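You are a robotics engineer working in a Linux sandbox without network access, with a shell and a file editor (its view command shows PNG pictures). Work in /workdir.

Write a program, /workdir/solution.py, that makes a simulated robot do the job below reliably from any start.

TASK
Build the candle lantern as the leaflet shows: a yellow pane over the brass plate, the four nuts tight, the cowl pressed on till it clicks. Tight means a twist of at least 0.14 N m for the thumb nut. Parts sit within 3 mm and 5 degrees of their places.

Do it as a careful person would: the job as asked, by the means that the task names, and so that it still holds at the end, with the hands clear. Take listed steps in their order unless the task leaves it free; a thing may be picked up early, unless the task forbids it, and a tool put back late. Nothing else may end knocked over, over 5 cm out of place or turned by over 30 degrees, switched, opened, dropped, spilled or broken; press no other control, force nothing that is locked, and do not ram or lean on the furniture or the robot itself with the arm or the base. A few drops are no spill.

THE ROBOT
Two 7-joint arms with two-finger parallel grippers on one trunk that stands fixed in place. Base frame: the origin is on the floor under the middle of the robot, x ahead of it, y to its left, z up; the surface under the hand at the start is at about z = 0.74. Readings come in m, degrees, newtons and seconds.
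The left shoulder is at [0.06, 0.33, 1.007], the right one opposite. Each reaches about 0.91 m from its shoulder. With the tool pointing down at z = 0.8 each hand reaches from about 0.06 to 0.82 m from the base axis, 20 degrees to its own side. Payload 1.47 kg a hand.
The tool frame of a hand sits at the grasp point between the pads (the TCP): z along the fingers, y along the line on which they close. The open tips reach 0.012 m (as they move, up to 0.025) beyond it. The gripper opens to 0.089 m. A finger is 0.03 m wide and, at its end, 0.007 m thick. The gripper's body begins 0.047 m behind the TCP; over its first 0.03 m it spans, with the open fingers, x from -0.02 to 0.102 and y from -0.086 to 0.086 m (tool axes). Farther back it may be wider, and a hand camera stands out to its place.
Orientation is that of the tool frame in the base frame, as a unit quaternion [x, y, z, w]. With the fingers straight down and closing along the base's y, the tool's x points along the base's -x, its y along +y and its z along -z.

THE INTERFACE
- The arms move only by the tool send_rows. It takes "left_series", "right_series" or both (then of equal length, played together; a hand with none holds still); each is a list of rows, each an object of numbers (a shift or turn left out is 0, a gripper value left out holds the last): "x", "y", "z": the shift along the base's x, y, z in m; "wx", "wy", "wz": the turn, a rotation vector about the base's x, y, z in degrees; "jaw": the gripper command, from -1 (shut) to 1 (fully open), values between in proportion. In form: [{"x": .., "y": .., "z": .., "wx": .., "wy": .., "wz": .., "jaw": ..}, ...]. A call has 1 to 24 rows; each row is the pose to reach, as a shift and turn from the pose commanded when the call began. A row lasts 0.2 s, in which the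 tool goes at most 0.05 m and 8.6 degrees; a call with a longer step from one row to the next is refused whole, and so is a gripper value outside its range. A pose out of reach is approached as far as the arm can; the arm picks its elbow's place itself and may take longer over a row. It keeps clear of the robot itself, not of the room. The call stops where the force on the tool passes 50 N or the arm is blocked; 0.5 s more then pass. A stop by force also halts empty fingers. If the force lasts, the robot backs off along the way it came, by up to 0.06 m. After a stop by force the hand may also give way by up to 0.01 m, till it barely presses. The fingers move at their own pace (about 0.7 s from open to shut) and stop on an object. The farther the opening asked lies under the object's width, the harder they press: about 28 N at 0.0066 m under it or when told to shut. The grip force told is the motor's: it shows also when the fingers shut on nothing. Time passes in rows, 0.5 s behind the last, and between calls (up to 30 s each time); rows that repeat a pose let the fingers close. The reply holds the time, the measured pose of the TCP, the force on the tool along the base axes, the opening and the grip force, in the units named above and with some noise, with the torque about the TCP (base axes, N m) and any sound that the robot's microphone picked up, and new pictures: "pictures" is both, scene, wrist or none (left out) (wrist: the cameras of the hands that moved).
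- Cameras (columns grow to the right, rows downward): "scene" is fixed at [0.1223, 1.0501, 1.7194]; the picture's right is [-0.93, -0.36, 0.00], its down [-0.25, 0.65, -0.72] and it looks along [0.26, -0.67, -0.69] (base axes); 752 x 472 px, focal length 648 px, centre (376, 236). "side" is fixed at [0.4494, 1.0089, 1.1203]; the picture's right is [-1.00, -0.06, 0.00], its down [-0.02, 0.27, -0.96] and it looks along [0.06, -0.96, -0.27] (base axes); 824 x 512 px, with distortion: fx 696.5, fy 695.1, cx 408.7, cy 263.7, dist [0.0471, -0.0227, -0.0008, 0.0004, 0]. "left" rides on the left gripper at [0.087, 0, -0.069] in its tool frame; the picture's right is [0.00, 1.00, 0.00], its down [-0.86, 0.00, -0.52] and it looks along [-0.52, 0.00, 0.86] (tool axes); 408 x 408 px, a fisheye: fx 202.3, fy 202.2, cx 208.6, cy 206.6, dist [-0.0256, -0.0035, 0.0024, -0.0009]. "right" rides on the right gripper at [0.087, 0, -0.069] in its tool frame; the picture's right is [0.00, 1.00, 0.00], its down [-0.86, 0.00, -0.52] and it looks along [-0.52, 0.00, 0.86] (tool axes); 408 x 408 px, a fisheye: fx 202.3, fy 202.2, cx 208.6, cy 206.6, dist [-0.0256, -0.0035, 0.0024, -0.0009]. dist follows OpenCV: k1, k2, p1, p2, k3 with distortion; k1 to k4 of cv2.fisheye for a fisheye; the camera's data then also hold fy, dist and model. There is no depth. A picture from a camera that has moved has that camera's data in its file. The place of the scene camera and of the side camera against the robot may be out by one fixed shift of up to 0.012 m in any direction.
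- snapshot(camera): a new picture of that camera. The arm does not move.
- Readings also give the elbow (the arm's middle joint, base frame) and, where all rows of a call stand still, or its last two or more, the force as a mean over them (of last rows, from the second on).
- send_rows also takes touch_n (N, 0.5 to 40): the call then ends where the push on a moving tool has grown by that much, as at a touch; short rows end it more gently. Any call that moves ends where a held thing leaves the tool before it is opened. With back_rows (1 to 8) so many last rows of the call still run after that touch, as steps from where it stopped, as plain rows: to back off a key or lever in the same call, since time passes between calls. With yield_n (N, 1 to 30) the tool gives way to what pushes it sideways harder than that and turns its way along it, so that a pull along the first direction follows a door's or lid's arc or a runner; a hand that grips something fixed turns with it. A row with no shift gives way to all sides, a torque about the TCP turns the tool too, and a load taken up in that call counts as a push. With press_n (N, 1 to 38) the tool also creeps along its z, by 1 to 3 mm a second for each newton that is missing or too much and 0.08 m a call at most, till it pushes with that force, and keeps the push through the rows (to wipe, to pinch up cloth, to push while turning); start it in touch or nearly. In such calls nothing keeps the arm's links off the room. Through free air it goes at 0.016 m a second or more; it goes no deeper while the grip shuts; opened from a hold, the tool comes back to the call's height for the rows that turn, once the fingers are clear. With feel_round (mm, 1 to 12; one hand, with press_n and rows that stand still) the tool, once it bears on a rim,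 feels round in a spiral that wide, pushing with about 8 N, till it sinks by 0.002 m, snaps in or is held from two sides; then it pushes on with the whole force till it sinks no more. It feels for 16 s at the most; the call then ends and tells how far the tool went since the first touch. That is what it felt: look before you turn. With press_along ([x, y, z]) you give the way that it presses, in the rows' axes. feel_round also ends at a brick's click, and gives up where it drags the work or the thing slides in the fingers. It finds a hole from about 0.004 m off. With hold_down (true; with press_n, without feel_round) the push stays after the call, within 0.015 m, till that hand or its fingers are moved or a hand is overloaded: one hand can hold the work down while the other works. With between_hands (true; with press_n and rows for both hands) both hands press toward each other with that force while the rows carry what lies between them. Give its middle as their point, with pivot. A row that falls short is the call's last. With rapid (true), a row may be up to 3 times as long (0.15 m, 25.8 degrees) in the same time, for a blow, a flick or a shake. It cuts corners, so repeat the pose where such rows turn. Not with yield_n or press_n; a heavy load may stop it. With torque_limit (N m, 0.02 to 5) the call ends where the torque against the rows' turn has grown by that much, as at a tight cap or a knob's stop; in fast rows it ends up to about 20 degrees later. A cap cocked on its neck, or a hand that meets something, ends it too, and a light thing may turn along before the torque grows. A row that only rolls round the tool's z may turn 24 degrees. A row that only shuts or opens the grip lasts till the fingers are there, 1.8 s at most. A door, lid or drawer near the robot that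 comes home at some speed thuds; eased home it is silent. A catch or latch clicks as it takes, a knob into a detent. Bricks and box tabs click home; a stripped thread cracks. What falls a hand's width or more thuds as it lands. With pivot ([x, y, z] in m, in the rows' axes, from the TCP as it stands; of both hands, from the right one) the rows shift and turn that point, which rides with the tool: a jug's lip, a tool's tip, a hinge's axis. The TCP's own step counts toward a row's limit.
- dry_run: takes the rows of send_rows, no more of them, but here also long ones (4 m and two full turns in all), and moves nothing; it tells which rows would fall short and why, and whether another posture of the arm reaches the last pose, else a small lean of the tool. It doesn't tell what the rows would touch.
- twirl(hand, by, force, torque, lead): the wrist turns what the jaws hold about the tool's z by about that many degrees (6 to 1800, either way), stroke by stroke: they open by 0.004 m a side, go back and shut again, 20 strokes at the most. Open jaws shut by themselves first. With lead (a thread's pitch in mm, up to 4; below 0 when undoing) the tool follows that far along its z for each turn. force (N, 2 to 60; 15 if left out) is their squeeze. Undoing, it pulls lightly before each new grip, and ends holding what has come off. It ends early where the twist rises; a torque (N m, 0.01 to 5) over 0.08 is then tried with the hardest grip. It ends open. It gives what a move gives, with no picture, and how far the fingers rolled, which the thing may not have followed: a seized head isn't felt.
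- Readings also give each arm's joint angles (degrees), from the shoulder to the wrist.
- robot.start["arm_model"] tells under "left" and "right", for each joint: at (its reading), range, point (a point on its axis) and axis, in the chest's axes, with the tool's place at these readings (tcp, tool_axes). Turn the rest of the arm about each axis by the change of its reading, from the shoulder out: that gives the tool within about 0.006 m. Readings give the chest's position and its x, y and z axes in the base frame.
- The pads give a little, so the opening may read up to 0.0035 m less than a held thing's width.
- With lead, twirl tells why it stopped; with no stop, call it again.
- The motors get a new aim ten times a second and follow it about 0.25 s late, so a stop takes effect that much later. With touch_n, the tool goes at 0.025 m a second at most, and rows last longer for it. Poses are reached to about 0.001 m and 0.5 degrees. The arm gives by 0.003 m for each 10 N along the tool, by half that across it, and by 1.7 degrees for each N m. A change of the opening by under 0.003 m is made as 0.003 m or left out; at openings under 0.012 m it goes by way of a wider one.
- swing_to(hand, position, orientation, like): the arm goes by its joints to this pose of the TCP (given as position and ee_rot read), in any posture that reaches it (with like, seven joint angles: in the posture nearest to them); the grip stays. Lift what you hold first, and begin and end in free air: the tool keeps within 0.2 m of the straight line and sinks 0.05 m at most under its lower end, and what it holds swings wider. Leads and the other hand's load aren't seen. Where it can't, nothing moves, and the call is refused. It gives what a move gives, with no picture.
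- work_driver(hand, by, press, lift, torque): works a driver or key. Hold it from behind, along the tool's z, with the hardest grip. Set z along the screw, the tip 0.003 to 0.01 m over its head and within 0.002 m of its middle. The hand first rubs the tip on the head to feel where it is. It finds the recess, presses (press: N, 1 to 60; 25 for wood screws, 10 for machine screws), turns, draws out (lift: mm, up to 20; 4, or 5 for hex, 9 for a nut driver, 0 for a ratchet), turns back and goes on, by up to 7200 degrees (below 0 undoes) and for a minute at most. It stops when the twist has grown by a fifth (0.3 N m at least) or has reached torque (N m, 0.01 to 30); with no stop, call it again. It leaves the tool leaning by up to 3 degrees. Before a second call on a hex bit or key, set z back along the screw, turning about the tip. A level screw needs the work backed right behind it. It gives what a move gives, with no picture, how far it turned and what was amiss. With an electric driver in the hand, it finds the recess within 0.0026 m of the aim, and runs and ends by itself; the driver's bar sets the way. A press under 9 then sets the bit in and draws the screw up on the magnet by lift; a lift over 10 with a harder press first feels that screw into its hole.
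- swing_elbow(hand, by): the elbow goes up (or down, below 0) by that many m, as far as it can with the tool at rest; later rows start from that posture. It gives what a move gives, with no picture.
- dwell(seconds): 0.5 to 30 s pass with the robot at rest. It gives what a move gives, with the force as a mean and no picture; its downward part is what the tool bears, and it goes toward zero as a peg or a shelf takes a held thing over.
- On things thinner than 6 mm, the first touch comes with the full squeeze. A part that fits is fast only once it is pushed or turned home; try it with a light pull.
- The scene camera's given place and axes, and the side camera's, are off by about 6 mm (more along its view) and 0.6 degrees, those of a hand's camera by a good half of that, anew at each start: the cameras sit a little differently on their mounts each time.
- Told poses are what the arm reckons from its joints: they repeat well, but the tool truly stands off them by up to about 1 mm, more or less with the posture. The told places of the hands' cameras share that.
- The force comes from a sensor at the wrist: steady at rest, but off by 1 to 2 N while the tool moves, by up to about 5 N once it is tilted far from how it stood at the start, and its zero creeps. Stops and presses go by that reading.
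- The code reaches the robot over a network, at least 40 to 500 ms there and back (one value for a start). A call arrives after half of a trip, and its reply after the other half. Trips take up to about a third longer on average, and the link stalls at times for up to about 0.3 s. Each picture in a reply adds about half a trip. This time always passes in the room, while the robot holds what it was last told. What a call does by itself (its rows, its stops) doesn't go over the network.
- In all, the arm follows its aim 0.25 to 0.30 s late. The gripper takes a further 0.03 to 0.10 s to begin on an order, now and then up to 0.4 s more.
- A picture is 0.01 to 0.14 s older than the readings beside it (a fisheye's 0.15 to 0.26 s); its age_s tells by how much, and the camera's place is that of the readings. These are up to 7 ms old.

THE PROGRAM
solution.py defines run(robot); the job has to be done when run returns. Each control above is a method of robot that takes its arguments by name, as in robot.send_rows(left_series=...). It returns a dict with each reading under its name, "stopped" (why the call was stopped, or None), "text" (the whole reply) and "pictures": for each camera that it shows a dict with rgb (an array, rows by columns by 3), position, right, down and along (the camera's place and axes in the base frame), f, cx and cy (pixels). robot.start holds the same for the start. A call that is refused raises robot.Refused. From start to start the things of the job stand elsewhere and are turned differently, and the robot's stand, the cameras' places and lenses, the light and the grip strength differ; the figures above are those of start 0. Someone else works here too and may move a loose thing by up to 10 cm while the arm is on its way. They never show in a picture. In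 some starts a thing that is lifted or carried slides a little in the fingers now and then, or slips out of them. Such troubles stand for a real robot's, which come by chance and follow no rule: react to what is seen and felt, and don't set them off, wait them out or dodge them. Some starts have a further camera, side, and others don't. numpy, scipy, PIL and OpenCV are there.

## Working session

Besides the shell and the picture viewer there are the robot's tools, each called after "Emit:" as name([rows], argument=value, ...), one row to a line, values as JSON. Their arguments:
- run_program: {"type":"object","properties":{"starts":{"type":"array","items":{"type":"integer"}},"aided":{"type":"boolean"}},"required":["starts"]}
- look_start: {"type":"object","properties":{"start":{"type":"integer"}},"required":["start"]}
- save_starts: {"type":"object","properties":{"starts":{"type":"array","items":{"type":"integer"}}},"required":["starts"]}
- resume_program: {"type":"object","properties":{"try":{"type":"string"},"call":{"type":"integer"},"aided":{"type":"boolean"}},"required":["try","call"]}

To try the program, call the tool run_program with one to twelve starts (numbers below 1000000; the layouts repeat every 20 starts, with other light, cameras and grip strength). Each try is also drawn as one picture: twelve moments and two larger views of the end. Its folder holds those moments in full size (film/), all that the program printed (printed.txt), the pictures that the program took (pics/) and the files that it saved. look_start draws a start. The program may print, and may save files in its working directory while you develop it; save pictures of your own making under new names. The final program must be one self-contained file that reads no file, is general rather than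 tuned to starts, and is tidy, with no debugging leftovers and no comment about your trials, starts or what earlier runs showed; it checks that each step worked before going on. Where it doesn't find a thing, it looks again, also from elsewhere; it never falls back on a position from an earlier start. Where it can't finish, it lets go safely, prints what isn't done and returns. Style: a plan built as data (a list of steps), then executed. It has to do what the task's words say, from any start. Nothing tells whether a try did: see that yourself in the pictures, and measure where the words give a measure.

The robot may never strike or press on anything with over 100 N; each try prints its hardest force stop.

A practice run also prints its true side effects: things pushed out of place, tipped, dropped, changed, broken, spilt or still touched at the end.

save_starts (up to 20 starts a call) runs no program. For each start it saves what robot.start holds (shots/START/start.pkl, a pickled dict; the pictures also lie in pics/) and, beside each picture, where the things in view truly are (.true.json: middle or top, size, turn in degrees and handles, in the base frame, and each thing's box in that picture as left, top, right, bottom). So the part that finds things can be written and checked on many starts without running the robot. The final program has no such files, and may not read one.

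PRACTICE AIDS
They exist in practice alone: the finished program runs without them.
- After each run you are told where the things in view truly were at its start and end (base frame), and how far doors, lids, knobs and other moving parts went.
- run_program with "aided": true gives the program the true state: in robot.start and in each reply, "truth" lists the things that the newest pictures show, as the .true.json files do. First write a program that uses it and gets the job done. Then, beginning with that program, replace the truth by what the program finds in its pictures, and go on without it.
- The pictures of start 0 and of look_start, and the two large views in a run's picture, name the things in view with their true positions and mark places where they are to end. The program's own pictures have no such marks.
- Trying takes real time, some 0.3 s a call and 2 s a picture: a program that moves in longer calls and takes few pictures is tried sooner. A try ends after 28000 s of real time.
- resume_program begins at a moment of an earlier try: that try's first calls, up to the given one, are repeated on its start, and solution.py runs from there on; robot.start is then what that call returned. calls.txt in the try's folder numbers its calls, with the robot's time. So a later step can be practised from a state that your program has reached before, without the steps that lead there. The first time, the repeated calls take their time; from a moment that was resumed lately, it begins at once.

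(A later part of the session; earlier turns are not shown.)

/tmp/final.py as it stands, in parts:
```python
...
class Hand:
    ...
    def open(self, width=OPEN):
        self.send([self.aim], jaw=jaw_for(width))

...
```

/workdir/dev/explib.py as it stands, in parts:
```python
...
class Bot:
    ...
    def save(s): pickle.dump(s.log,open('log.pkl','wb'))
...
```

```bash
cd /workdir; cat > dev/mont.py <<'E'
import sys,glob,os
from PIL import Image,ImageDraw
d=sys.argv[1]; nums=sys.argv[2:]
cols=5; S=320
W=Image.new('RGB',(cols*S,((len(nums)+cols-1)//cols)*S))
for i,n in enumerate(nums):
    f=glob.glob(f'runs/{d}/pics/{int(n):03d}_*.png')[0]
    im=Image.open(f).convert('RGB').crop((54,50,354,350)).resize((S,S),Image.LANCZOS)
    ImageDraw.Draw(im).text((4,4),os.path.basename(f),fill='red')
    W.paste(im,((i%cols)*S,(i//cols)*S))
W.save('dev/a.png')
E
python dev/mont.py 031_start218 521 525 528 532 536 544 553 557 564 575 583 586 616 620 624 628 631 638 641 661
```

```text
(no output)
```

View /workdir/dev/a.png

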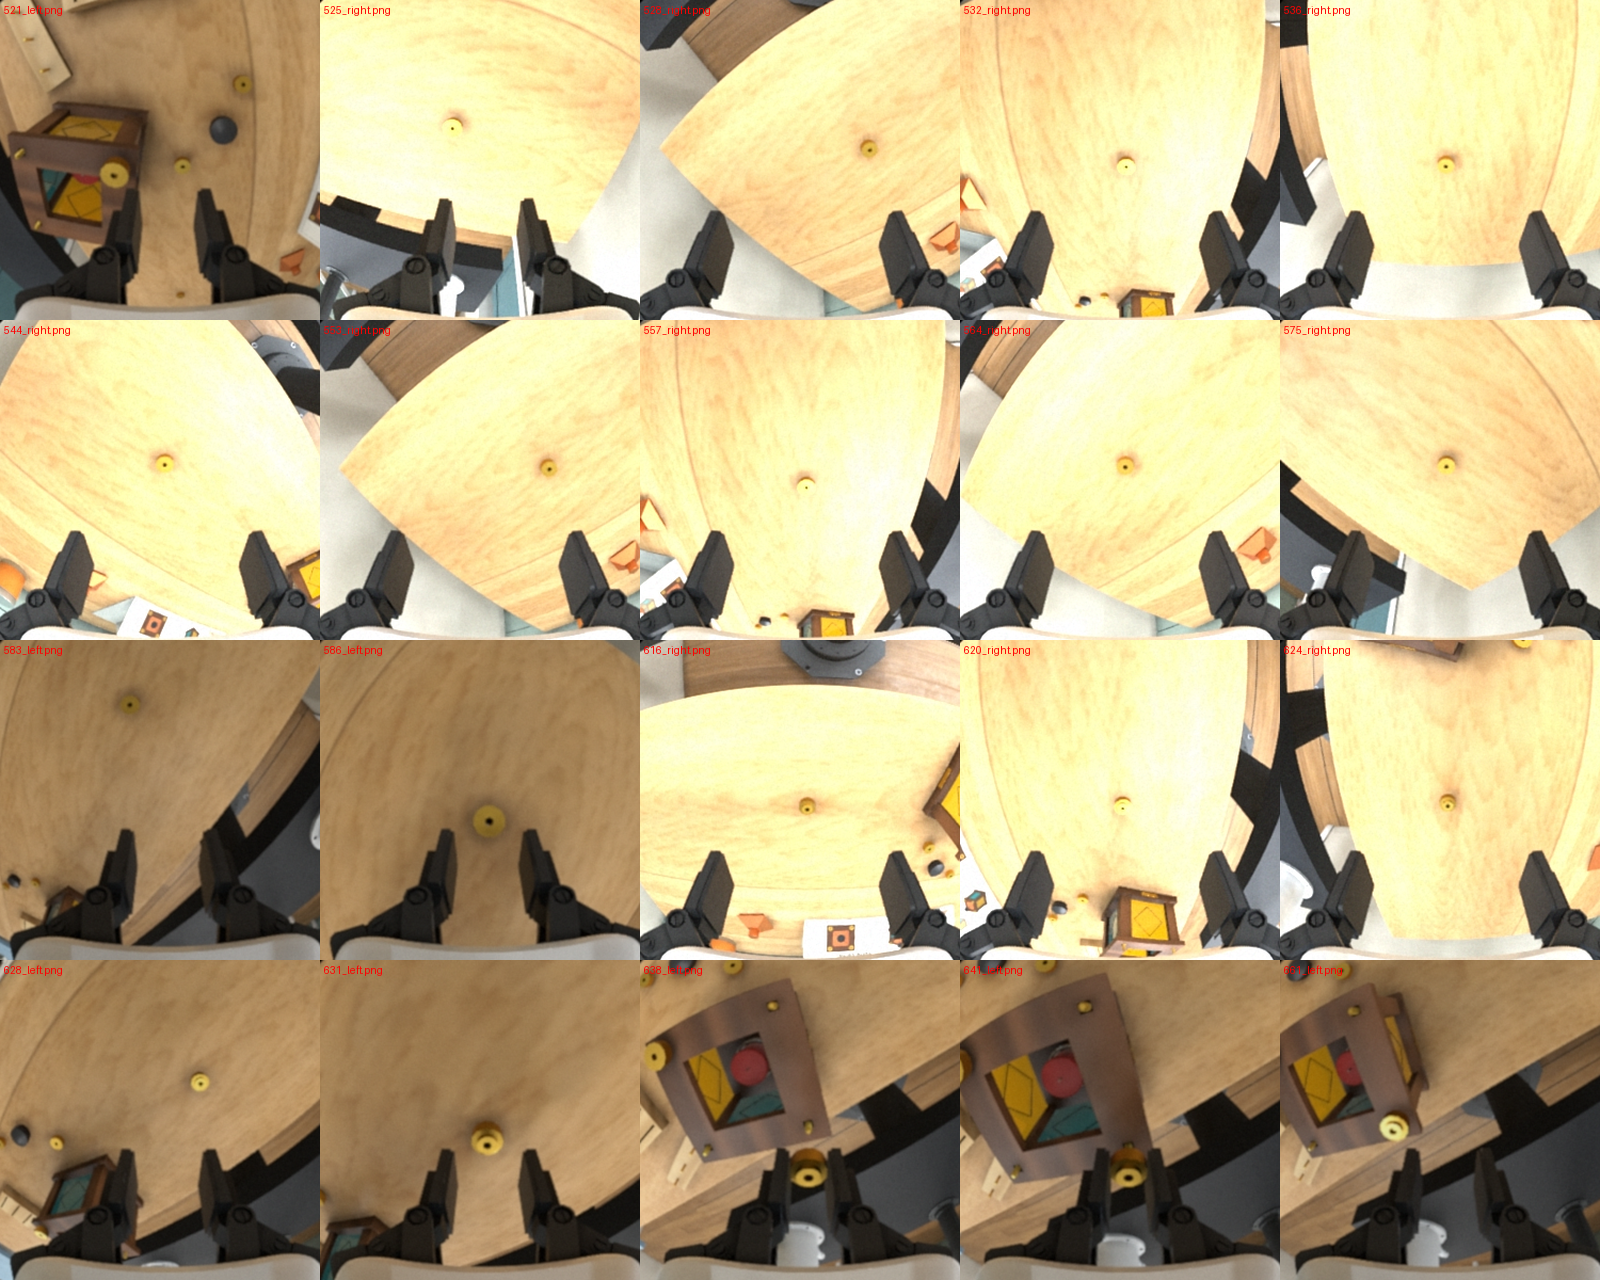

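```bash
cd /workdir; python dev/mont.py 031_start218 664 668 671 677 680 691 697 701 709 714 717 745 750 755 758 765 768 778 787 852 857 947 976 1037 1135
```

```text
(no output)
```

View /workdir/dev/a.png

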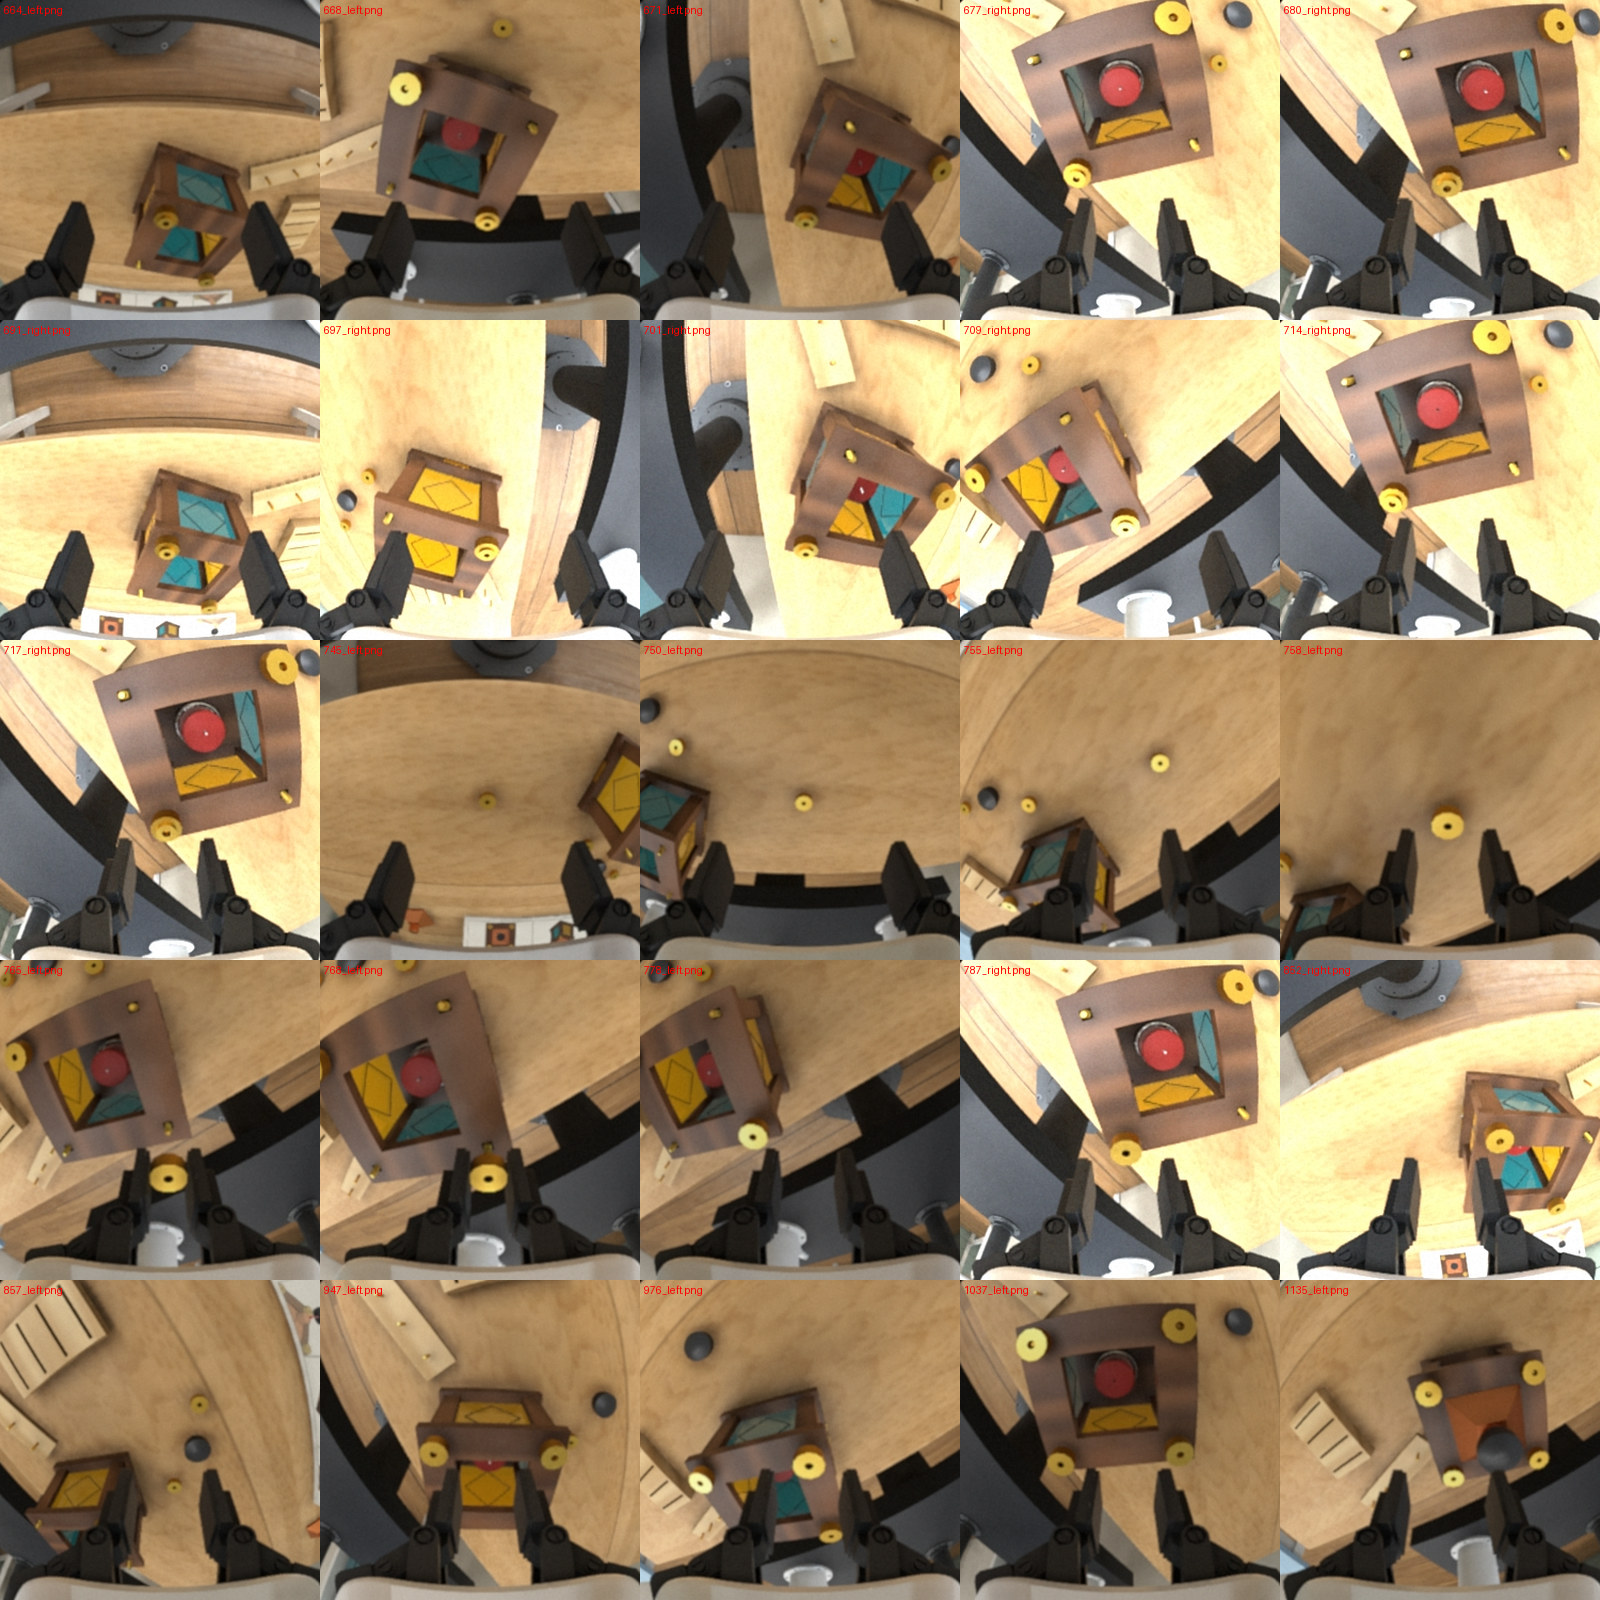

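```bash
cd /workdir; cat > dev/expo.py <<'E'
import glob,os,numpy as np
from PIL import Image
seen={}
for d in sorted(glob.glob('runs/*_start*')):
    s=int(d.split('start')[-1])
    if s in seen: continue
    fs=sorted(glob.glob(d+'/pics/*.png'),key=lambda p:int(os.path.basename(p).split('_')[0]))
    r={}
    for cam in('left','right'):
        f=[p for p in fs if p.endswith(cam+'.png') and int(os.path.basename(p).split('_')[0])>0][:4]
        if len(f)<4: continue
        px=np.vstack([np.array(Image.open(p).convert('RGB'))[130:250,130:290].reshape(-1,3) for p in f])
        r[cam]=(np.median(px,0),(px[:,0]>=252).mean())
    if len(r)==2: seen[s]=(d,r)
rows=[(r[c][1],r[c][0][1],s,c,d,r[c][0]) for s,(d,r) in seen.items() for c in r]
rows.sort(key=lambda x:(-x[0],-x[1]))
print(len(rows))
for x in rows[:25]: print(x[2],x[3],x[4],x[5],round(x[0],2))
print('dark')
for x in sorted(rows,key=lambda x:x[1])[:8]: print(x[2],x[3],x[4],x[5],round(x[0],2))
print(np.percentile([x[5][0] for x in rows],[0,5,25,50,75,95,100]))
E
python dev/expo.py; df -h /workdir | tail -1; ls shots | wc -l
```

```text
282
218 right runs/031_start218 [255. 252. 183.] 0.86
45 left runs/018_start45 [224. 178. 120.] 0.15
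83 right runs/023_start83 [222. 164. 107.] 0.11
120 left runs/026_start120 [203. 162. 111.] 0.08
31 right runs/013_start31 [206. 165. 116.] 0.06
54 left runs/017_start54 [219. 170. 114.] 0.05
209 right runs/030_start209 [203. 158. 107.] 0.03
46 left runs/017_start46 [206. 164. 110.] 0.03
63 left runs/018_start63 [207. 162. 107.] 0.02
111 right runs/024_start111 [202. 156. 106.] 0.02
84 right runs/023_start84 [217. 178. 123.] 0.01
169 right runs/028_start169 [202. 163. 115.] 0.01
86 right runs/023_start86 [208. 166. 111.] 0.01
49 right runs/017_start49 [208. 177. 126.] 0.01
124 left runs/026_start124 [200. 160. 112.] 0.01
117 left runs/026_start117 [194. 157. 108.] 0.01
204 left runs/030_start204 [207. 162. 112.] 0.01
121 right runs/026_start121 [218. 165. 109.] 0.01
56 left runs/018_start56 [197. 154. 107.] 0.01
81 left runs/023_start81 [193. 154. 107.] 0.01
153 right runs/028_start153 [193. 150. 100.] 0.01
24 right runs/013_start24 [219. 164. 109.] 0.01
146 right runs/027_start146 [203. 157. 104.] 0.01
107 right runs/024_start107 [207. 169. 118.] 0.01
217 left runs/031_start217 [187. 145.  99.] 0.01
dark
80 left runs/023_start80 [151. 116.  80.] 0.0
200 left runs/030_start200 [150. 116.  81.] 0.0
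205 left runs/030_start205 [154. 117.  78.] 0.0
111 left runs/024_start111 [158. 120.  78.] 0.0
175 left runs/029_start175 [154. 120.  83.] 0.0
57 right runs/018_start57 [158. 121.  79.] 0.0
60 left runs/020_start60 [158. 121.  84.] 0.0
142 left runs/027_start142 [153. 121.  82.] 0.0
[140.   158.05 174.   184.   195.   207.   255.  ]
/dev/vda        252G   16G   66G  19% /
20
```

```bash
cd /workdir; ls runs/031_start218/pics/*.png | xargs -n1 basename | sort -n | head -16 | tr '\n' ' '; python - <<'E'
import glob,os
from PIL import Image,ImageDraw
fs=sorted(glob.glob('/workdir/runs/031_start218/pics/*.png'),key=lambda p:int(os.path.basename(p).split('_')[0]))
fs=[f for f in fs if 'left' in f or 'right' in f][:12]
W=Image.new('RGB',(4*408,3*408))
for i,f in enumerate(fs):
    im=Image.open(f).convert('RGB'); ImageDraw.Draw(im).text((4,4),os.path.basename(f),fill='red'); W.paste(im,((i%4)*408,(i//4)*408))
W.save('/workdir/dev/a.png')
E
```

```text
000_left.png 000_right.png 000_scene.png 000_side.png 009_left.png 011_left.png 014_left.png 017_left.png 026_right.png 028_right.png 031_right.png 035_right.png 043_left.png 047_left.png 056_left.png 060_left.png 
```

View /workdir/dev/a.png

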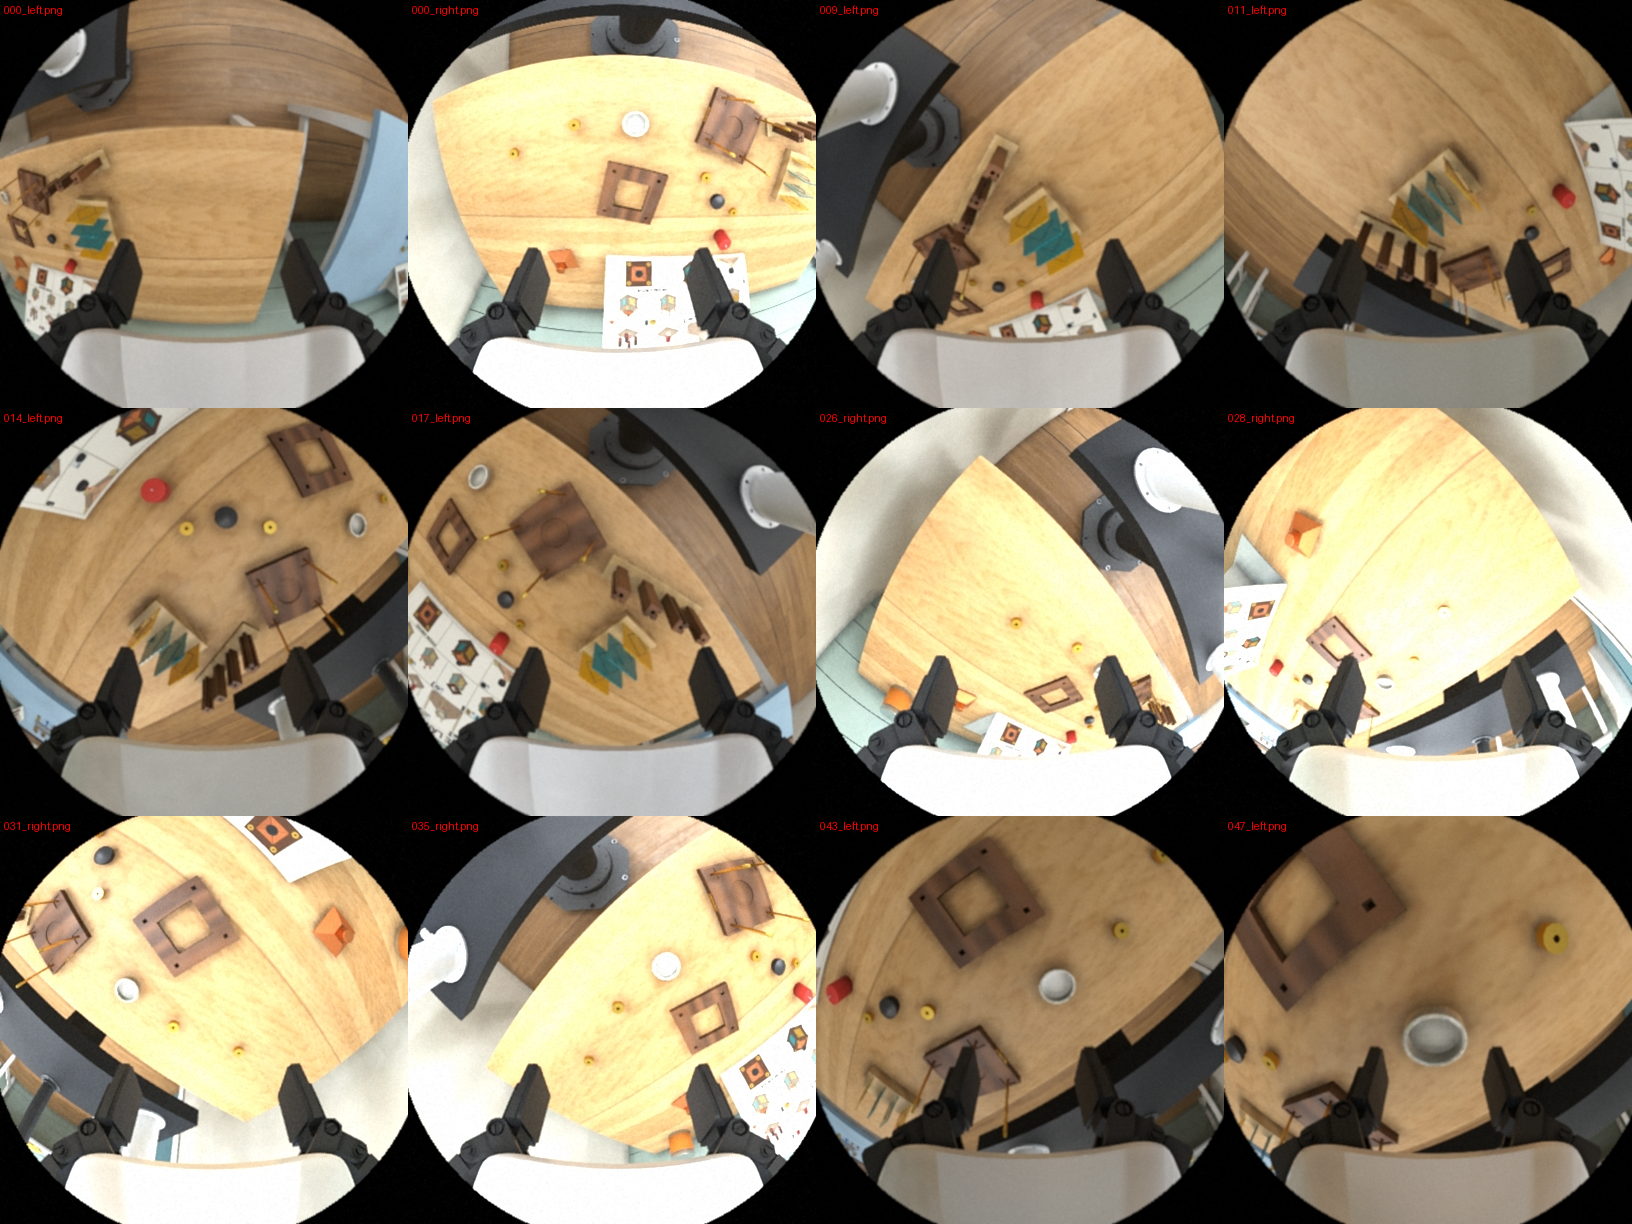

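Emit:
save_starts(starts=[1000,1001,1002,1003,1004,1005,1006,1007,1008,1009,1010,1011,1012,1013,1014,1015,1016,1017,1018,1019])

```text
shots/1000: start.pkl, pics/000_scene.true.json, pics/000_right.true.json, pics/000_left.true.json, pics/000_side.true.json
shots/1001: start.pkl, pics/000_scene.true.json, pics/000_right.true.json, pics/000_left.true.json, pics/000_side.true.json
shots/1002: start.pkl, pics/000_scene.true.json, pics/000_right.true.json, pics/000_left.true.json, pics/000_side.true.json
shots/1003: start.pkl, pics/000_scene.true.json, pics/000_right.true.json, pics/000_left.true.json, pics/000_side.true.json
shots/1004: start.pkl, pics/000_scene.true.json, pics/000_right.true.json, pics/000_left.true.json, pics/000_side.true.json
shots/1005: start.pkl, pics/000_scene.true.json, pics/000_right.true.json, pics/000_left.true.json, pics/000_side.true.json
shots/1006: start.pkl, pics/000_scene.true.json, pics/000_right.true.json, pics/000_left.true.json, pics/000_side.true.json
shots/1007: start.pkl, pics/000_scene.true.json, pics/000_right.true.json, pics/000_left.true.json, pics/000_side.true.json
shots/1008: start.pkl, pics/000_scene.true.json, pics/000_right.true.json, pics/000_left.true.json, pics/000_side.true.json
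shots/1009: start.pkl, pics/000_scene.true.json, pics/000_right.true.json, pics/000_left.true.json, pics/000_side.true.json
shots/1010: start.pkl, pics/000_scene.true.json, pics/000_right.true.json, pics/000_left.true.json, pics/000_side.true.json
shots/1011: start.pkl, pics/000_scene.true.json, pics/000_right.true.json, pics/000_left.true.json, pics/000_side.true.json
shots/1012: start.pkl, pics/000_scene.true.json, pics/000_right.true.json, pics/000_left.true.json, pics/000_side.true.json
shots/1013: start.pkl, pics/000_scene.true.json, pics/000_right.true.json, pics/000_left.true.json, pics/000_side.true.json
shots/1014: start.pkl, pics/000_scene.true.json, pics/000_right.true.json, pics/000_left.true.json, pics/000_side.true.json
shots/1015: start.pkl, pics/000_scene.true.json, pics/000_right.true.json, pics/000_left.true.json, pics/000_side.true.json
shots/1016: start.pkl, pics/000_scene.true.json, pics/000_right.true.json, pics/000_left.true.json, pics/000_side.true.json
shots/1017: start.pkl, pics/000_scene.true.json, pics/000_right.true.json, pics/000_left.true.json, pics/000_side.true.json
shots/1018: start.pkl, pics/000_scene.true.json, pics/000_right.true.json, pics/000_left.true.json, pics/000_side.true.json
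shots/1019: start.pkl, pics/000_scene.true.json, pics/000_right.true.json, pics/000_left.true.json, pics/000_side.true.json
```

```bash
cd /workdir; cat > dev/expo2.py <<'E'
import glob,os,numpy as np
from PIL import Image
rows=[]
for d in sorted(glob.glob('shots/*')):
    for cam in('left','right','scene','side'):
        f=f'{d}/pics/000_{cam}.png'
        if not os.path.exists(f): continue
        a=np.array(Image.open(f).convert('RGB')).reshape(-1,3).astype(float); a=a[a.sum(1)>40]
        rows.append((cam,d,a.mean(0).round(),round((a[:,0]>=252).mean(),2)))
for cam in('left','right','scene','side'):
    r=sorted((x for x in rows if x[0]==cam),key=lambda x:-x[2].mean())
    print(cam,len(r),[(x[1][6:],int(x[2].mean()),float(x[3])) for x in r[:5]+r[-3:]])
E
python dev/expo2.py; python - <<'E'
import numpy as np
from PIL import Image
for c in('left','right','scene','side'):
    a=np.array(Image.open(f'/workdir/runs/031_start218/pics/000_{c}.png').convert('RGB')).reshape(-1,3).astype(float); a=a[a.sum(1)>40]; print(c,a.mean(0))
E
cat runs/031_start218/pics/000_right.json | head -c 600
```

```text
left 40 [('1007', 164, 0.16), ('1003', 153, 0.01), ('2', 153, 0.03), ('11', 153, 0.02), ('8', 152, 0.0), ('1004', 115, 0.0), ('1008', 111, 0.0), ('1013', 111, 0.0)]
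right 40 [('9', 161, 0.06), ('7', 158, 0.11), ('1007', 157, 0.09), ('12', 151, 0.01), ('4', 148, 0.03), ('1018', 114, 0.0), ('1019', 109, 0.0), ('1001', 105, 0.0)]
scene 40 [('16', 156, 0.06), ('10', 156, 0.03), ('1003', 154, 0.16), ('2', 153, 0.07), ('1014', 152, 0.01), ('12', 122, 0.0), ('6', 122, 0.0), ('1008', 115, 0.0)]
side 40 [('19', 154, 0.02), ('1003', 152, 0.0), ('5', 152, 0.01), ('1004', 151, 0.02), ('6', 151, 0.01), ('15', 119, 0.0), ('1006', 115, 0.0), ('1009', 91, 0.0)]
left [148.94210326 131.24002072 108.05873252]
right [217.65148194 205.6393692  170.33260279]
scene [148.171459   131.04290279 112.71222018]
side [165.37755226 153.5883196  134.30898512]
{"position": [0.3672, -0.092, 1.1182], "right": [0.0009, 1.0, -0.0004], "down": [0.8562, -0.0007, 0.5167], "along": [0.5167, -0.0008, -0.8562], "f": 202.3, "cx": 208.6, "cy": 206.6, "fy": 202.2, "dist": [-0.0256, -0.0035, 0.0024, -0.0009], "model": "fisheye", "age_s": 0.19}
```

Emit:
save_starts(starts=[1020,1021,1022,1023,1024,1025,1026,1027,1028,1029,1030,1031,1032,1033,1034,1035,1036,1037,1038,1039])

```text
shots/1020: start.pkl, pics/000_scene.true.json, pics/000_right.true.json, pics/000_left.true.json, pics/000_side.true.json
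shots/1021: start.pkl, pics/000_scene.true.json, pics/000_right.true.json, pics/000_left.true.json, pics/000_side.true.json
shots/1022: start.pkl, pics/000_scene.true.json, pics/000_right.true.json, pics/000_left.true.json, pics/000_side.true.json
shots/1023: start.pkl, pics/000_scene.true.json, pics/000_right.true.json, pics/000_left.true.json, pics/000_side.true.json
shots/1024: start.pkl, pics/000_scene.true.json, pics/000_right.true.json, pics/000_left.true.json, pics/000_side.true.json
shots/1025: start.pkl, pics/000_scene.true.json, pics/000_right.true.json, pics/000_left.true.json, pics/000_side.true.json
shots/1026: start.pkl, pics/000_scene.true.json, pics/000_right.true.json, pics/000_left.true.json, pics/000_side.true.json
shots/1027: start.pkl, pics/000_scene.true.json, pics/000_right.true.json, pics/000_left.true.json, pics/000_side.true.json
shots/1028: start.pkl, pics/000_scene.true.json, pics/000_right.true.json, pics/000_left.true.json, pics/000_side.true.json
shots/1029: start.pkl, pics/000_scene.true.json, pics/000_right.true.json, pics/000_left.true.json, pics/000_side.true.json
shots/1030: start.pkl, pics/000_scene.true.json, pics/000_right.true.json, pics/000_left.true.json, pics/000_side.true.json
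shots/1031: start.pkl, pics/000_scene.true.json, pics/000_right.true.json, pics/000_left.true.json, pics/000_side.true.json
shots/1032: start.pkl, pics/000_scene.true.json, pics/000_right.true.json, pics/000_left.true.json, pics/000_side.true.json
shots/1033: start.pkl, pics/000_scene.true.json, pics/000_right.true.json, pics/000_left.true.json, pics/000_side.true.json
shots/1034: start.pkl, pics/000_scene.true.json, pics/000_right.true.json, pics/000_left.true.json, pics/000_side.true.json
shots/1035: start.pkl, pics/000_scene.true.json, pics/000_right.true.json, pics/000_left.true.json, pics/000_side.true.json
shots/1036: start.pkl, pics/000_scene.true.json, pics/000_right.true.json, pics/000_left.true.json, pics/000_side.true.json
shots/1037: start.pkl, pics/000_scene.true.json, pics/000_right.true.json, pics/000_left.true.json, pics/000_side.true.json
shots/1038: start.pkl, pics/000_scene.true.json, pics/000_right.true.json, pics/000_left.true.json, pics/000_side.true.json
shots/1039: start.pkl, pics/000_scene.true.json, pics/000_right.true.json, pics/000_left.true.json, pics/000_side.true.json
```

Emit:
save_starts(starts=[1040,1041,1042,1043,1044,1045,1046,1047,1048,1049,1050,1051,1052,1053,1054,1055,1056,1057,1058,1059])

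```text
shots/1040: start.pkl, pics/000_scene.true.json, pics/000_right.true.json, pics/000_left.true.json, pics/000_side.true.json
shots/1041: start.pkl, pics/000_scene.true.json, pics/000_right.true.json, pics/000_left.true.json, pics/000_side.true.json
shots/1042: start.pkl, pics/000_scene.true.json, pics/000_right.true.json, pics/000_left.true.json, pics/000_side.true.json
shots/1043: start.pkl, pics/000_scene.true.json, pics/000_right.true.json, pics/000_left.true.json, pics/000_side.true.json
shots/1044: start.pkl, pics/000_scene.true.json, pics/000_right.true.json, pics/000_left.true.json, pics/000_side.true.json
shots/1045: start.pkl, pics/000_scene.true.json, pics/000_right.true.json, pics/000_left.true.json, pics/000_side.true.json
shots/1046: start.pkl, pics/000_scene.true.json, pics/000_right.true.json, pics/000_left.true.json, pics/000_side.true.json
shots/1047: start.pkl, pics/000_scene.true.json, pics/000_right.true.json, pics/000_left.true.json, pics/000_side.true.json
shots/1048: start.pkl, pics/000_scene.true.json, pics/000_right.true.json, pics/000_left.true.json, pics/000_side.true.json
shots/1049: start.pkl, pics/000_scene.true.json, pics/000_right.true.json, pics/000_left.true.json, pics/000_side.true.json
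shots/1050: start.pkl, pics/000_scene.true.json, pics/000_right.true.json, pics/000_left.true.json, pics/000_side.true.json
shots/1051: start.pkl, pics/000_scene.true.json, pics/000_right.true.json, pics/000_left.true.json, pics/000_side.true.json
shots/1052: start.pkl, pics/000_scene.true.json, pics/000_right.true.json, pics/000_left.true.json, pics/000_side.true.json
shots/1053: start.pkl, pics/000_scene.true.json, pics/000_right.true.json, pics/000_left.true.json, pics/000_side.true.json
shots/1054: start.pkl, pics/000_scene.true.json, pics/000_right.true.json, pics/000_left.true.json, pics/000_side.true.json
shots/1055: start.pkl, pics/000_scene.true.json, pics/000_right.true.json, pics/000_left.true.json, pics/000_side.true.json
shots/1056: start.pkl, pics/000_scene.true.json, pics/000_right.true.json, pics/000_left.true.json, pics/000_side.true.json
shots/1057: start.pkl, pics/000_scene.true.json, pics/000_right.true.json, pics/000_left.true.json, pics/000_side.true.json
shots/1058: start.pkl, pics/000_scene.true.json, pics/000_right.true.json, pics/000_left.true.json, pics/000_side.true.json
shots/1059: start.pkl, pics/000_scene.true.json, pics/000_right.true.json, pics/000_left.true.json, pics/000_side.true.json
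```

Emit:
save_starts(starts=[1060,1061,1062,1063,1064,1065,1066,1067,1068,1069,1070,1071,1072,1073,1074,1075,1076,1077,1078,1079])

```text
shots/1060: start.pkl, pics/000_scene.true.json, pics/000_right.true.json, pics/000_left.true.json, pics/000_side.true.json
shots/1061: start.pkl, pics/000_scene.true.json, pics/000_right.true.json, pics/000_left.true.json, pics/000_side.true.json
shots/1062: start.pkl, pics/000_scene.true.json, pics/000_right.true.json, pics/000_left.true.json, pics/000_side.true.json
shots/1063: start.pkl, pics/000_scene.true.json, pics/000_right.true.json, pics/000_left.true.json, pics/000_side.true.json
shots/1064: start.pkl, pics/000_scene.true.json, pics/000_right.true.json, pics/000_left.true.json, pics/000_side.true.json
shots/1065: start.pkl, pics/000_scene.true.json, pics/000_right.true.json, pics/000_left.true.json, pics/000_side.true.json
shots/1066: start.pkl, pics/000_scene.true.json, pics/000_right.true.json, pics/000_left.true.json, pics/000_side.true.json
shots/1067: start.pkl, pics/000_scene.true.json, pics/000_right.true.json, pics/000_left.true.json, pics/000_side.true.json
shots/1068: start.pkl, pics/000_scene.true.json, pics/000_right.true.json, pics/000_left.true.json, pics/000_side.true.json
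shots/1069: start.pkl, pics/000_scene.true.json, pics/000_right.true.json, pics/000_left.true.json, pics/000_side.true.json
shots/1070: start.pkl, pics/000_scene.true.json, pics/000_right.true.json, pics/000_left.true.json, pics/000_side.true.json
shots/1071: start.pkl, pics/000_scene.true.json, pics/000_right.true.json, pics/000_left.true.json, pics/000_side.true.json
shots/1072: start.pkl, pics/000_scene.true.json, pics/000_right.true.json, pics/000_left.true.json, pics/000_side.true.json
shots/1073: start.pkl, pics/000_scene.true.json, pics/000_right.true.json, pics/000_left.true.json, pics/000_side.true.json
shots/1074: start.pkl, pics/000_scene.true.json, pics/000_right.true.json, pics/000_left.true.json, pics/000_side.true.json
shots/1075: start.pkl, pics/000_scene.true.json, pics/000_right.true.json, pics/000_left.true.json, pics/000_side.true.json
shots/1076: start.pkl, pics/000_scene.true.json, pics/000_right.true.json, pics/000_left.true.json, pics/000_side.true.json
shots/1077: start.pkl, pics/000_scene.true.json, pics/000_right.true.json, pics/000_left.true.json, pics/000_side.true.json
shots/1078: start.pkl, pics/000_scene.true.json, pics/000_right.true.json, pics/000_left.true.json, pics/000_side.true.json
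shots/1079: start.pkl, pics/000_scene.true.json, pics/000_right.true.json, pics/000_left.true.json, pics/000_side.true.json
```

```bash
cd /workdir; cat dev/mk.py; cat dev/harness.py 2>/dev/null | head -150; cat dev/t45.py; cat dev/eng.py
```

```text
"""mk.py body [run key]: build solution.py from src + dev/body, optionally resuming from a kept state"""
import sys,glob,pickle,base64
s=''.join(open(f).read() for f in sorted(glob.glob('/workdir/src/*.py')))
if sys.argv[1]!='-': s+=open(f'/workdir/dev/{sys.argv[1]}.py').read()
s+=open('/workdir/dev/harness.py').read()
if len(sys.argv)>2:
    d=glob.glob(f'/workdir/runs/{sys.argv[2]}*/')[0]; st=pickle.load(open(d+'states.pkl','rb'))[int(sys.argv[3])]; st['step']=int(sys.argv[3])
    s+=f"\nimport base64\nSTATE=_pk.loads(base64.b64decode({base64.b64encode(pickle.dumps(st))!r}))\n"; print('resume',d,'call',st['call'])
open('/workdir/solution.py','w').write(s); compile(s,'s','exec')

import pickle as _pk, time as _tm, traceback as _tb
S6=np.array([1e3,1e3,1e3,57.3,57.3,57.3])
_LOG=[]
def _fmt(a):
    if isinstance(a,Body):
        return f"[{getattr(getattr(a,'kind',None),'name','')} {(a.value[:3,3]*1000).round(2)} yaw {yaw_of(a.value):.2f} n {(a.value[:2,2]*57.3).round(2)} sup {a.support:.2f}/{a.count}]"
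    if isinstance(a,float): return f"{a:.4g}"
    return str(a)
def dbg(*a): _LOG.append(f"{REC.n if REC else 0}: "+" ".join(_fmt(x) for x in a))
def say(r): return [l for l in r['text'].split('\n') if not l.startswith(('left_','right_','chest','t:')) and 'joints allow' not in l]
_STATES={}
def keep(b,i):
    _STATES[i]=dict(call=REC.n,parts=[(p.kind.name,p.value,p.seat) for p in b.parts],table=b.table,field=b.field,hands=[(h.mount.value,h.aim) for h in b.hands],start={k:REC.start[k] for k in('arm_model','chest position')})
    dbg('KEEP',i)
def restore(b,st):
    K={k.name:k for k in globals().values() if isinstance(k,Kind)}
    b.parts=[]; b.table=st['table']; b.field=st['field']
    for n,v,seat in st['parts']: p=Part(K[n],v); p.seat=seat; b.parts.append(p)
    b.base=next((p for p in b.parts if p.kind is BASE and p.seat is not None),None)
    for h,(m,aim,*_) in zip(b.hands,st['hands']): h.mount.value=m; h.aim=aim
class _Rec:
    def __init__(s,r): s.r=r; s.start=r.start; s.Refused=r.Refused; s.log=[('start',{},r.start)]; s.n=0
    def __getattr__(s,k):
        f=getattr(s.r,k)
        def g(**kw):
            s.n+=1
            try: r=f(**kw)
            except s.Refused as e:
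                s.log.append((k,kw,('refused',str(e)))); raise
            s.log.append((k,kw,r)); return r
        return g
_run=run
STATE=None
REC=None
def run(robot):
    global REC
    np.set_printoptions(suppress=True,precision=2,linewidth=200)
    REC=_Rec(robot); t=_tm.time()
    if STATE: REC.start={**STATE['start'],**REC.start}; REC.n=STATE['call']; REC.log=[('start',{},REC.start)]*(REC.n+1)
    try: _run(REC)
    except Exception: print(_tb.format_exc()[-700:])
    finally:
        _pk.dump(REC.log,open('log.pkl','wb')); _pk.dump(_STATES,open('states.pkl','wb')); open('dbg.txt','w').write("\n".join(_LOG)+"\n"); print('SLID',sum('SLID' in l for l in _LOG),'hops',sum('lowered' in l for l in _LOG),'calls',REC.n,'real',round(_tm.time()-t),'cpu',round(_tm.process_time()))
"""replay find_kit on recorded surveys; print false candidates and weak true ones"""
exec(open('/workdir/dev/eng.py').read())
import multiprocessing as mp
class R:
    def __init__(s,L): s.start=L[0][2]
    class Refused(Exception): pass
    def swing_to(s,**k): raise s.Refused
ALL=[]
_polish=polish
def polish(views,part,others,spread=5*MM):
    ALL.append(part); return _polish(views,part,others,spread)
def one(d):
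    ALL.clear()
    L=pickle.load(open(d+'/log.pkl','rb')); b=Builder(R(L)); M={h.name:h.mount for h in b.hands}
    idx=[i for i in range(1,len(L)) if L[i][0]=='snapshot'][:8]
    b.survey=lambda:[logview(L,i,M) for i in idx]; b.look_from=lambda *a:[]
    try: b.find_kit(); msg=''
    except Trouble as e: msg=str(e)
    T=truth(startof(d)); out=[]
    def true(p): return any(k is p.kind and math.dist(v[:2,3],p.value[:2,3])<0.012 for k,v in T)
    for k in KIT:
        c=[p for p in ALL if p.kind is k]
        good=[p for p in c if p in b.parts]; bad=[p for p in c if p not in b.parts and not p.overlaps([q for q in b.parts if q.kind is k])]
        wrong=[p for p in good if not true(p)]
        if len(wrong)>(k in(COWL,NUT)): out.append(f'WRONG {k.name} {[(p.value[:2,3]*1000).round() for p in wrong]}')
        lo=min([p.rating for p in good],default=0); hi=max(bad,key=lambda p:p.rating,default=None)
        if lo<0.36 or hi and hi.rating>lo-0.17: out.append(f"{k.name} {lo:.2f}"+(f" vs {hi.rating:.2f}@{(hi.value[:2,3]*1000).round()}" if hi else ''))
    return d.split('/')[-1]+' '+msg+' | '.join(out)
if __name__=='__main__':
    ds=[d for a in sys.argv[1:] for d in sorted(glob.glob(f'/workdir/runs/{a}*'))]
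    with mp.Pool(2) as p:
        for r in p.imap(one,ds): print(r,flush=True)
import pickle,json,glob,sys,time
def dbg(*a): pass
S6=None
for f in sorted(glob.glob('/workdir/src/*.py')): exec(open(f).read())
S6=np.array([1e3,1e3,1e3,57.3,57.3,57.3])
np.set_printoptions(suppress=True,precision=2,linewidth=200)
def load(run): return pickle.load(open(glob.glob(f'/workdir/runs/{run}*/log.pkl')[0],'rb'))
def logview(L,i,mount,hand=None):
    r=L[i][2]; hand=hand or [h for h in r['pictures'] if h in('left','right')][0]; p=r['pictures'][hand]
    j=i
    while hand+'_position' not in L[j][2]: j-=1
    axes=Rotation.from_matrix(np.c_[p['right'],p['down'],p['along']]).as_matrix()
    return View(p,compose(axes@MOUNT[:3,:3].T,L[j][2][hand+'_position']),mount[hand] if isinstance(mount,dict) else mount,L[j][2][hand+'_finger_gap'])
def raw(L,i,box=None,size=500):
    r=L[i][2]; im=np.asarray(list(r['pictures'].values())[0]['rgb'])[:,:,::-1]
    if box: im=im[box[1]-box[2]:box[1]+box[2],box[0]-box[2]:box[0]+box[2]]
    im=cv2.resize(im,(size,size),interpolation=cv2.INTER_CUBIC); cv2.putText(im,str(i),(5,20),0,0.6,(255,255,255),2); return im
def draw(view,bodies,others=(),k=3,crop=True,size=None):
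    im=cv2.resize(view.rgb[:,:,::-1],None,fx=k,fy=k,interpolation=cv2.INTER_CUBIC).clip(0,255).astype(np.uint8); allp=[]
    for e in edges_of(view,bodies,others):
        px=e.locate()[1]; allp.append(px)
        for p,b in zip(px,e.border):
            q=np.round((p+0.5)*k-0.5).astype(int); cv2.circle(im,(int(q[0]),int(q[1])),0 if k<5 else 1,(0,255,0) if b else (255,255,0),-1)
    if crop and allp:
        a=np.vstack(allp); c=(a.min(0)+a.max(0))/2; r=(a.max(0)-a.min(0)).max()/2+8
        x0,y0=np.maximum((c-r)*k,0).astype(int); im=im[y0:y0+int(2*r*k),x0:x0+int(2*r*k)]
    return cv2.resize(im,(size,size),interpolation=cv2.INTER_CUBIC) if size else im
def sheet(ims,cols,name='a'):
    h=max(i.shape[0] for i in ims); w=max(i.shape[1] for i in ims); rows=-(-len(ims)//cols)
    S=np.zeros((rows*h,cols*w,3),np.uint8)
    for n,i in enumerate(ims): S[n//cols*h:n//cols*h+i.shape[0],n%cols*w:n%cols*w+i.shape[1]]=i
    cv2.imwrite(f'/workdir/dev/{name}.png',S)
KINDS={k.name:k for k in list(globals().values()) if isinstance(k,Kind)}
def states(run): return pickle.load(open(glob.glob(f'/workdir/runs/{run}*/states.pkl')[0],'rb'))
def _fmt(a):
    if isinstance(a,Body):
        return f"[{getattr(getattr(a,'kind',None),'name','')} {(a.value[:3,3]*1000).round(2)} yaw {yaw_of(a.value):.2f} n {(a.value[:2,2]*57.3).round(2)} sup {a.support:.2f}/{a.count}]"
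    if isinstance(a,float): return f"{a:.4g}"
    return str(a)
def show(*a): print(" ".join(_fmt(x) for x in a))
TN={'lantern base':'base','candle dish':'dish','stub candle':'candle','grooved post':'post','yellow pane':'yellow pane','teal pane':'teal pane','top frame':'frame','copper hood':'hood','thumb nut':'nut'}
def truth(start):
    out={}
    for f in glob.glob(f'/workdir/shots/{start%20}/pics/*.true.json'):
        for t in json.load(open(f))['things']:
            if t['name'] in TN: out[(t['name'],*t['centre'])]=(KINDS[TN[t['name']]],pose(*t['centre'][:2],t['foot_top_z'][0],t['yaw']))
    return list(out.values())
def survey_views(d):
    L=pickle.load(open(d+'/log.pkl','rb')); M={h:Unknown(MOUNT,4*MM,0.4) for h in('left','right')}
    return [logview(L,i,M) for i in range(1,len(L)) if L[i][0]=='snapshot'],M
SURVEYS=sorted(glob.glob('/workdir/runs/013_*')+glob.glob('/workdir/runs/006_*'))
def startof(d): return int(d.split('start')[-1])
```

```bash
cd /workdir; python dev/expo2.py; cat dev/x4.py | head -40; cp solution.py dev/final_v1.py; mkdir -p dev/src_v1; cp src/*.py dev/src_v1/
```

```text
left 100 [('1007', 164, 0.16), ('1074', 157, 0.17), ('1003', 153, 0.01), ('1042', 153, 0.03), ('2', 153, 0.03), ('1004', 115, 0.0), ('1008', 111, 0.0), ('1013', 111, 0.0)]
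right 100 [('1060', 167, 0.2), ('1034', 161, 0.15), ('9', 161, 0.06), ('1054', 160, 0.17), ('7', 158, 0.11), ('1036', 112, 0.0), ('1019', 109, 0.0), ('1001', 105, 0.0)]
scene 100 [('1075', 174, 0.25), ('16', 156, 0.06), ('10', 156, 0.03), ('1003', 154, 0.16), ('1073', 153, 0.05), ('1076', 116, 0.0), ('1008', 115, 0.0), ('1059', 86, 0.0)]
side 100 [('1034', 171, 0.19), ('1033', 157, 0.05), ('1027', 155, 0.0), ('1045', 155, 0.01), ('19', 154, 0.02), ('1057', 119, 0.0), ('1006', 115, 0.0), ('1009', 91, 0.0)]

_rng=None
def rng_of(robot):
    global _rng
    if _rng is None: _rng=np.random.default_rng(int(abs(robot.start['left_position'][0])*1e5)+int(abs(robot.start['right_position'][1])*1e4)+int(np.asarray(robot.start['pictures']['scene']['rgb']).sum())%1000)
    return _rng
def _drop(b,hand,seat,place,tilt=0.7):
    rng,part=rng_of(b.robot),hand.held
    b.park(b.other(hand))
    goal=at_height(b.base.value@place@inverse(part.value),hand.aim[2,3])
    if seat.kind in (NUT,HOOD,COWL,DISH,CANDLE) and rng.random()<tilt:
        hand.send(hand.line(hand.aim,shifted(hand.aim,z=0.03)@turn([0,-rng.uniform(35,60),0]),0.04)); goal=compose(hand.aim[:3,:3],goal[:3,3]+[0,0,0.03])
    path=hand.line(hand.aim,goal,0.04)[:20]; n=int(rng.integers(0,max(1,len(path)*2//3)))
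    rows=[dict(zip(("x","y","z","wx","wy","wz"),np.concatenate(difference(g,hand.aim)).tolist())) for g in path[:n+2]]
    for r in rows[n:]: r['jaw']=jaw_for(part.kind.width+0.02)
    hand.held=None
    hand.read(b.robot.send_rows(**{hand.name+'_series':rows+rows[-1:]*2}))
    hand.move(unleaned(hand.tool))
    dbg('DROP made',part.kind.name,hand.tool[:3,3])
    raise Lost(f"made drop of {part.kind.name}",part,hand.tool[:3,3])

_insert=Builder.insert; _seen=set()
def _ins(b,hand,seat,place):
    if id(seat) not in _seen:
        _seen.add(id(seat))
        if rng_of(b.robot).random()<0.3: _drop(b,hand,seat,place,0.4)
    _insert(b,hand,seat,place)
Builder.insert=_ins
```

```bash
cd /workdir; python - <<'E'
import numpy as np,glob
from PIL import Image
for name,fs in (('218 right',[f'runs/031_start218/pics/{n}_right.png' for n in(525,528,532,536,544,553,557,564,575)]),('218 left',[f'runs/031_start218/pics/{n}_left.png' for n in(583,586,631,755,758)])):
    a=np.vstack([np.array(Image.open(f).convert('RGB'))[100:230,150:300].reshape(-1,3) for f in fs]).astype(float)
    print(name)
    for b in range(50,256,15):
        m=abs(a[:,2]-b)<3
        if m.sum()>150: print(b,m.sum(),np.percentile(a[m,0],[10,50,90]),np.percentile(a[m,1],[10,50,90]),(np.median(a[m,:2],0)/b).round(2))
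E
```

```text
218 right
110 170 [219.8 253.  255. ] [169.9 229.  238. ] [2.3  2.08]
125 196 [218.5 240.  254.5] [176. 190. 227.] [1.92 1.52]
140 1433 [247. 253. 255.] [200. 208. 214.] [1.81 1.49]
155 7088 [251. 254. 255.] [220. 225. 231.] [1.64 1.45]
170 15878 [252. 255. 255.] [236. 242. 248.] [1.5  1.42]
185 18813 [252. 255. 255.] [251. 254. 255.] [1.38 1.37]
200 8623 [253. 255. 255.] [253. 255. 255.] [1.27 1.27]
215 3583 [252. 255. 255.] [252. 255. 255.] [1.19 1.19]
230 2453 [253. 255. 255.] [252. 255. 255.] [1.11 1.11]
245 153 [254. 255. 255.] [254. 255. 255.] [1.04 1.04]
218 left
50 437 [ 92.6 114.  151. ] [ 73.  86. 118.] [2.28 1.72]
65 1547 [121. 130. 140.] [ 94. 100. 106.] [2.   1.54]
80 19349 [150. 155. 160.] [118. 122. 126.] [1.94 1.52]
95 9326 [165. 171. 181.] [133. 138. 143.] [1.8  1.45]
110 3806 [184. 192. 198.] [150. 155. 159.] [1.75 1.41]
```

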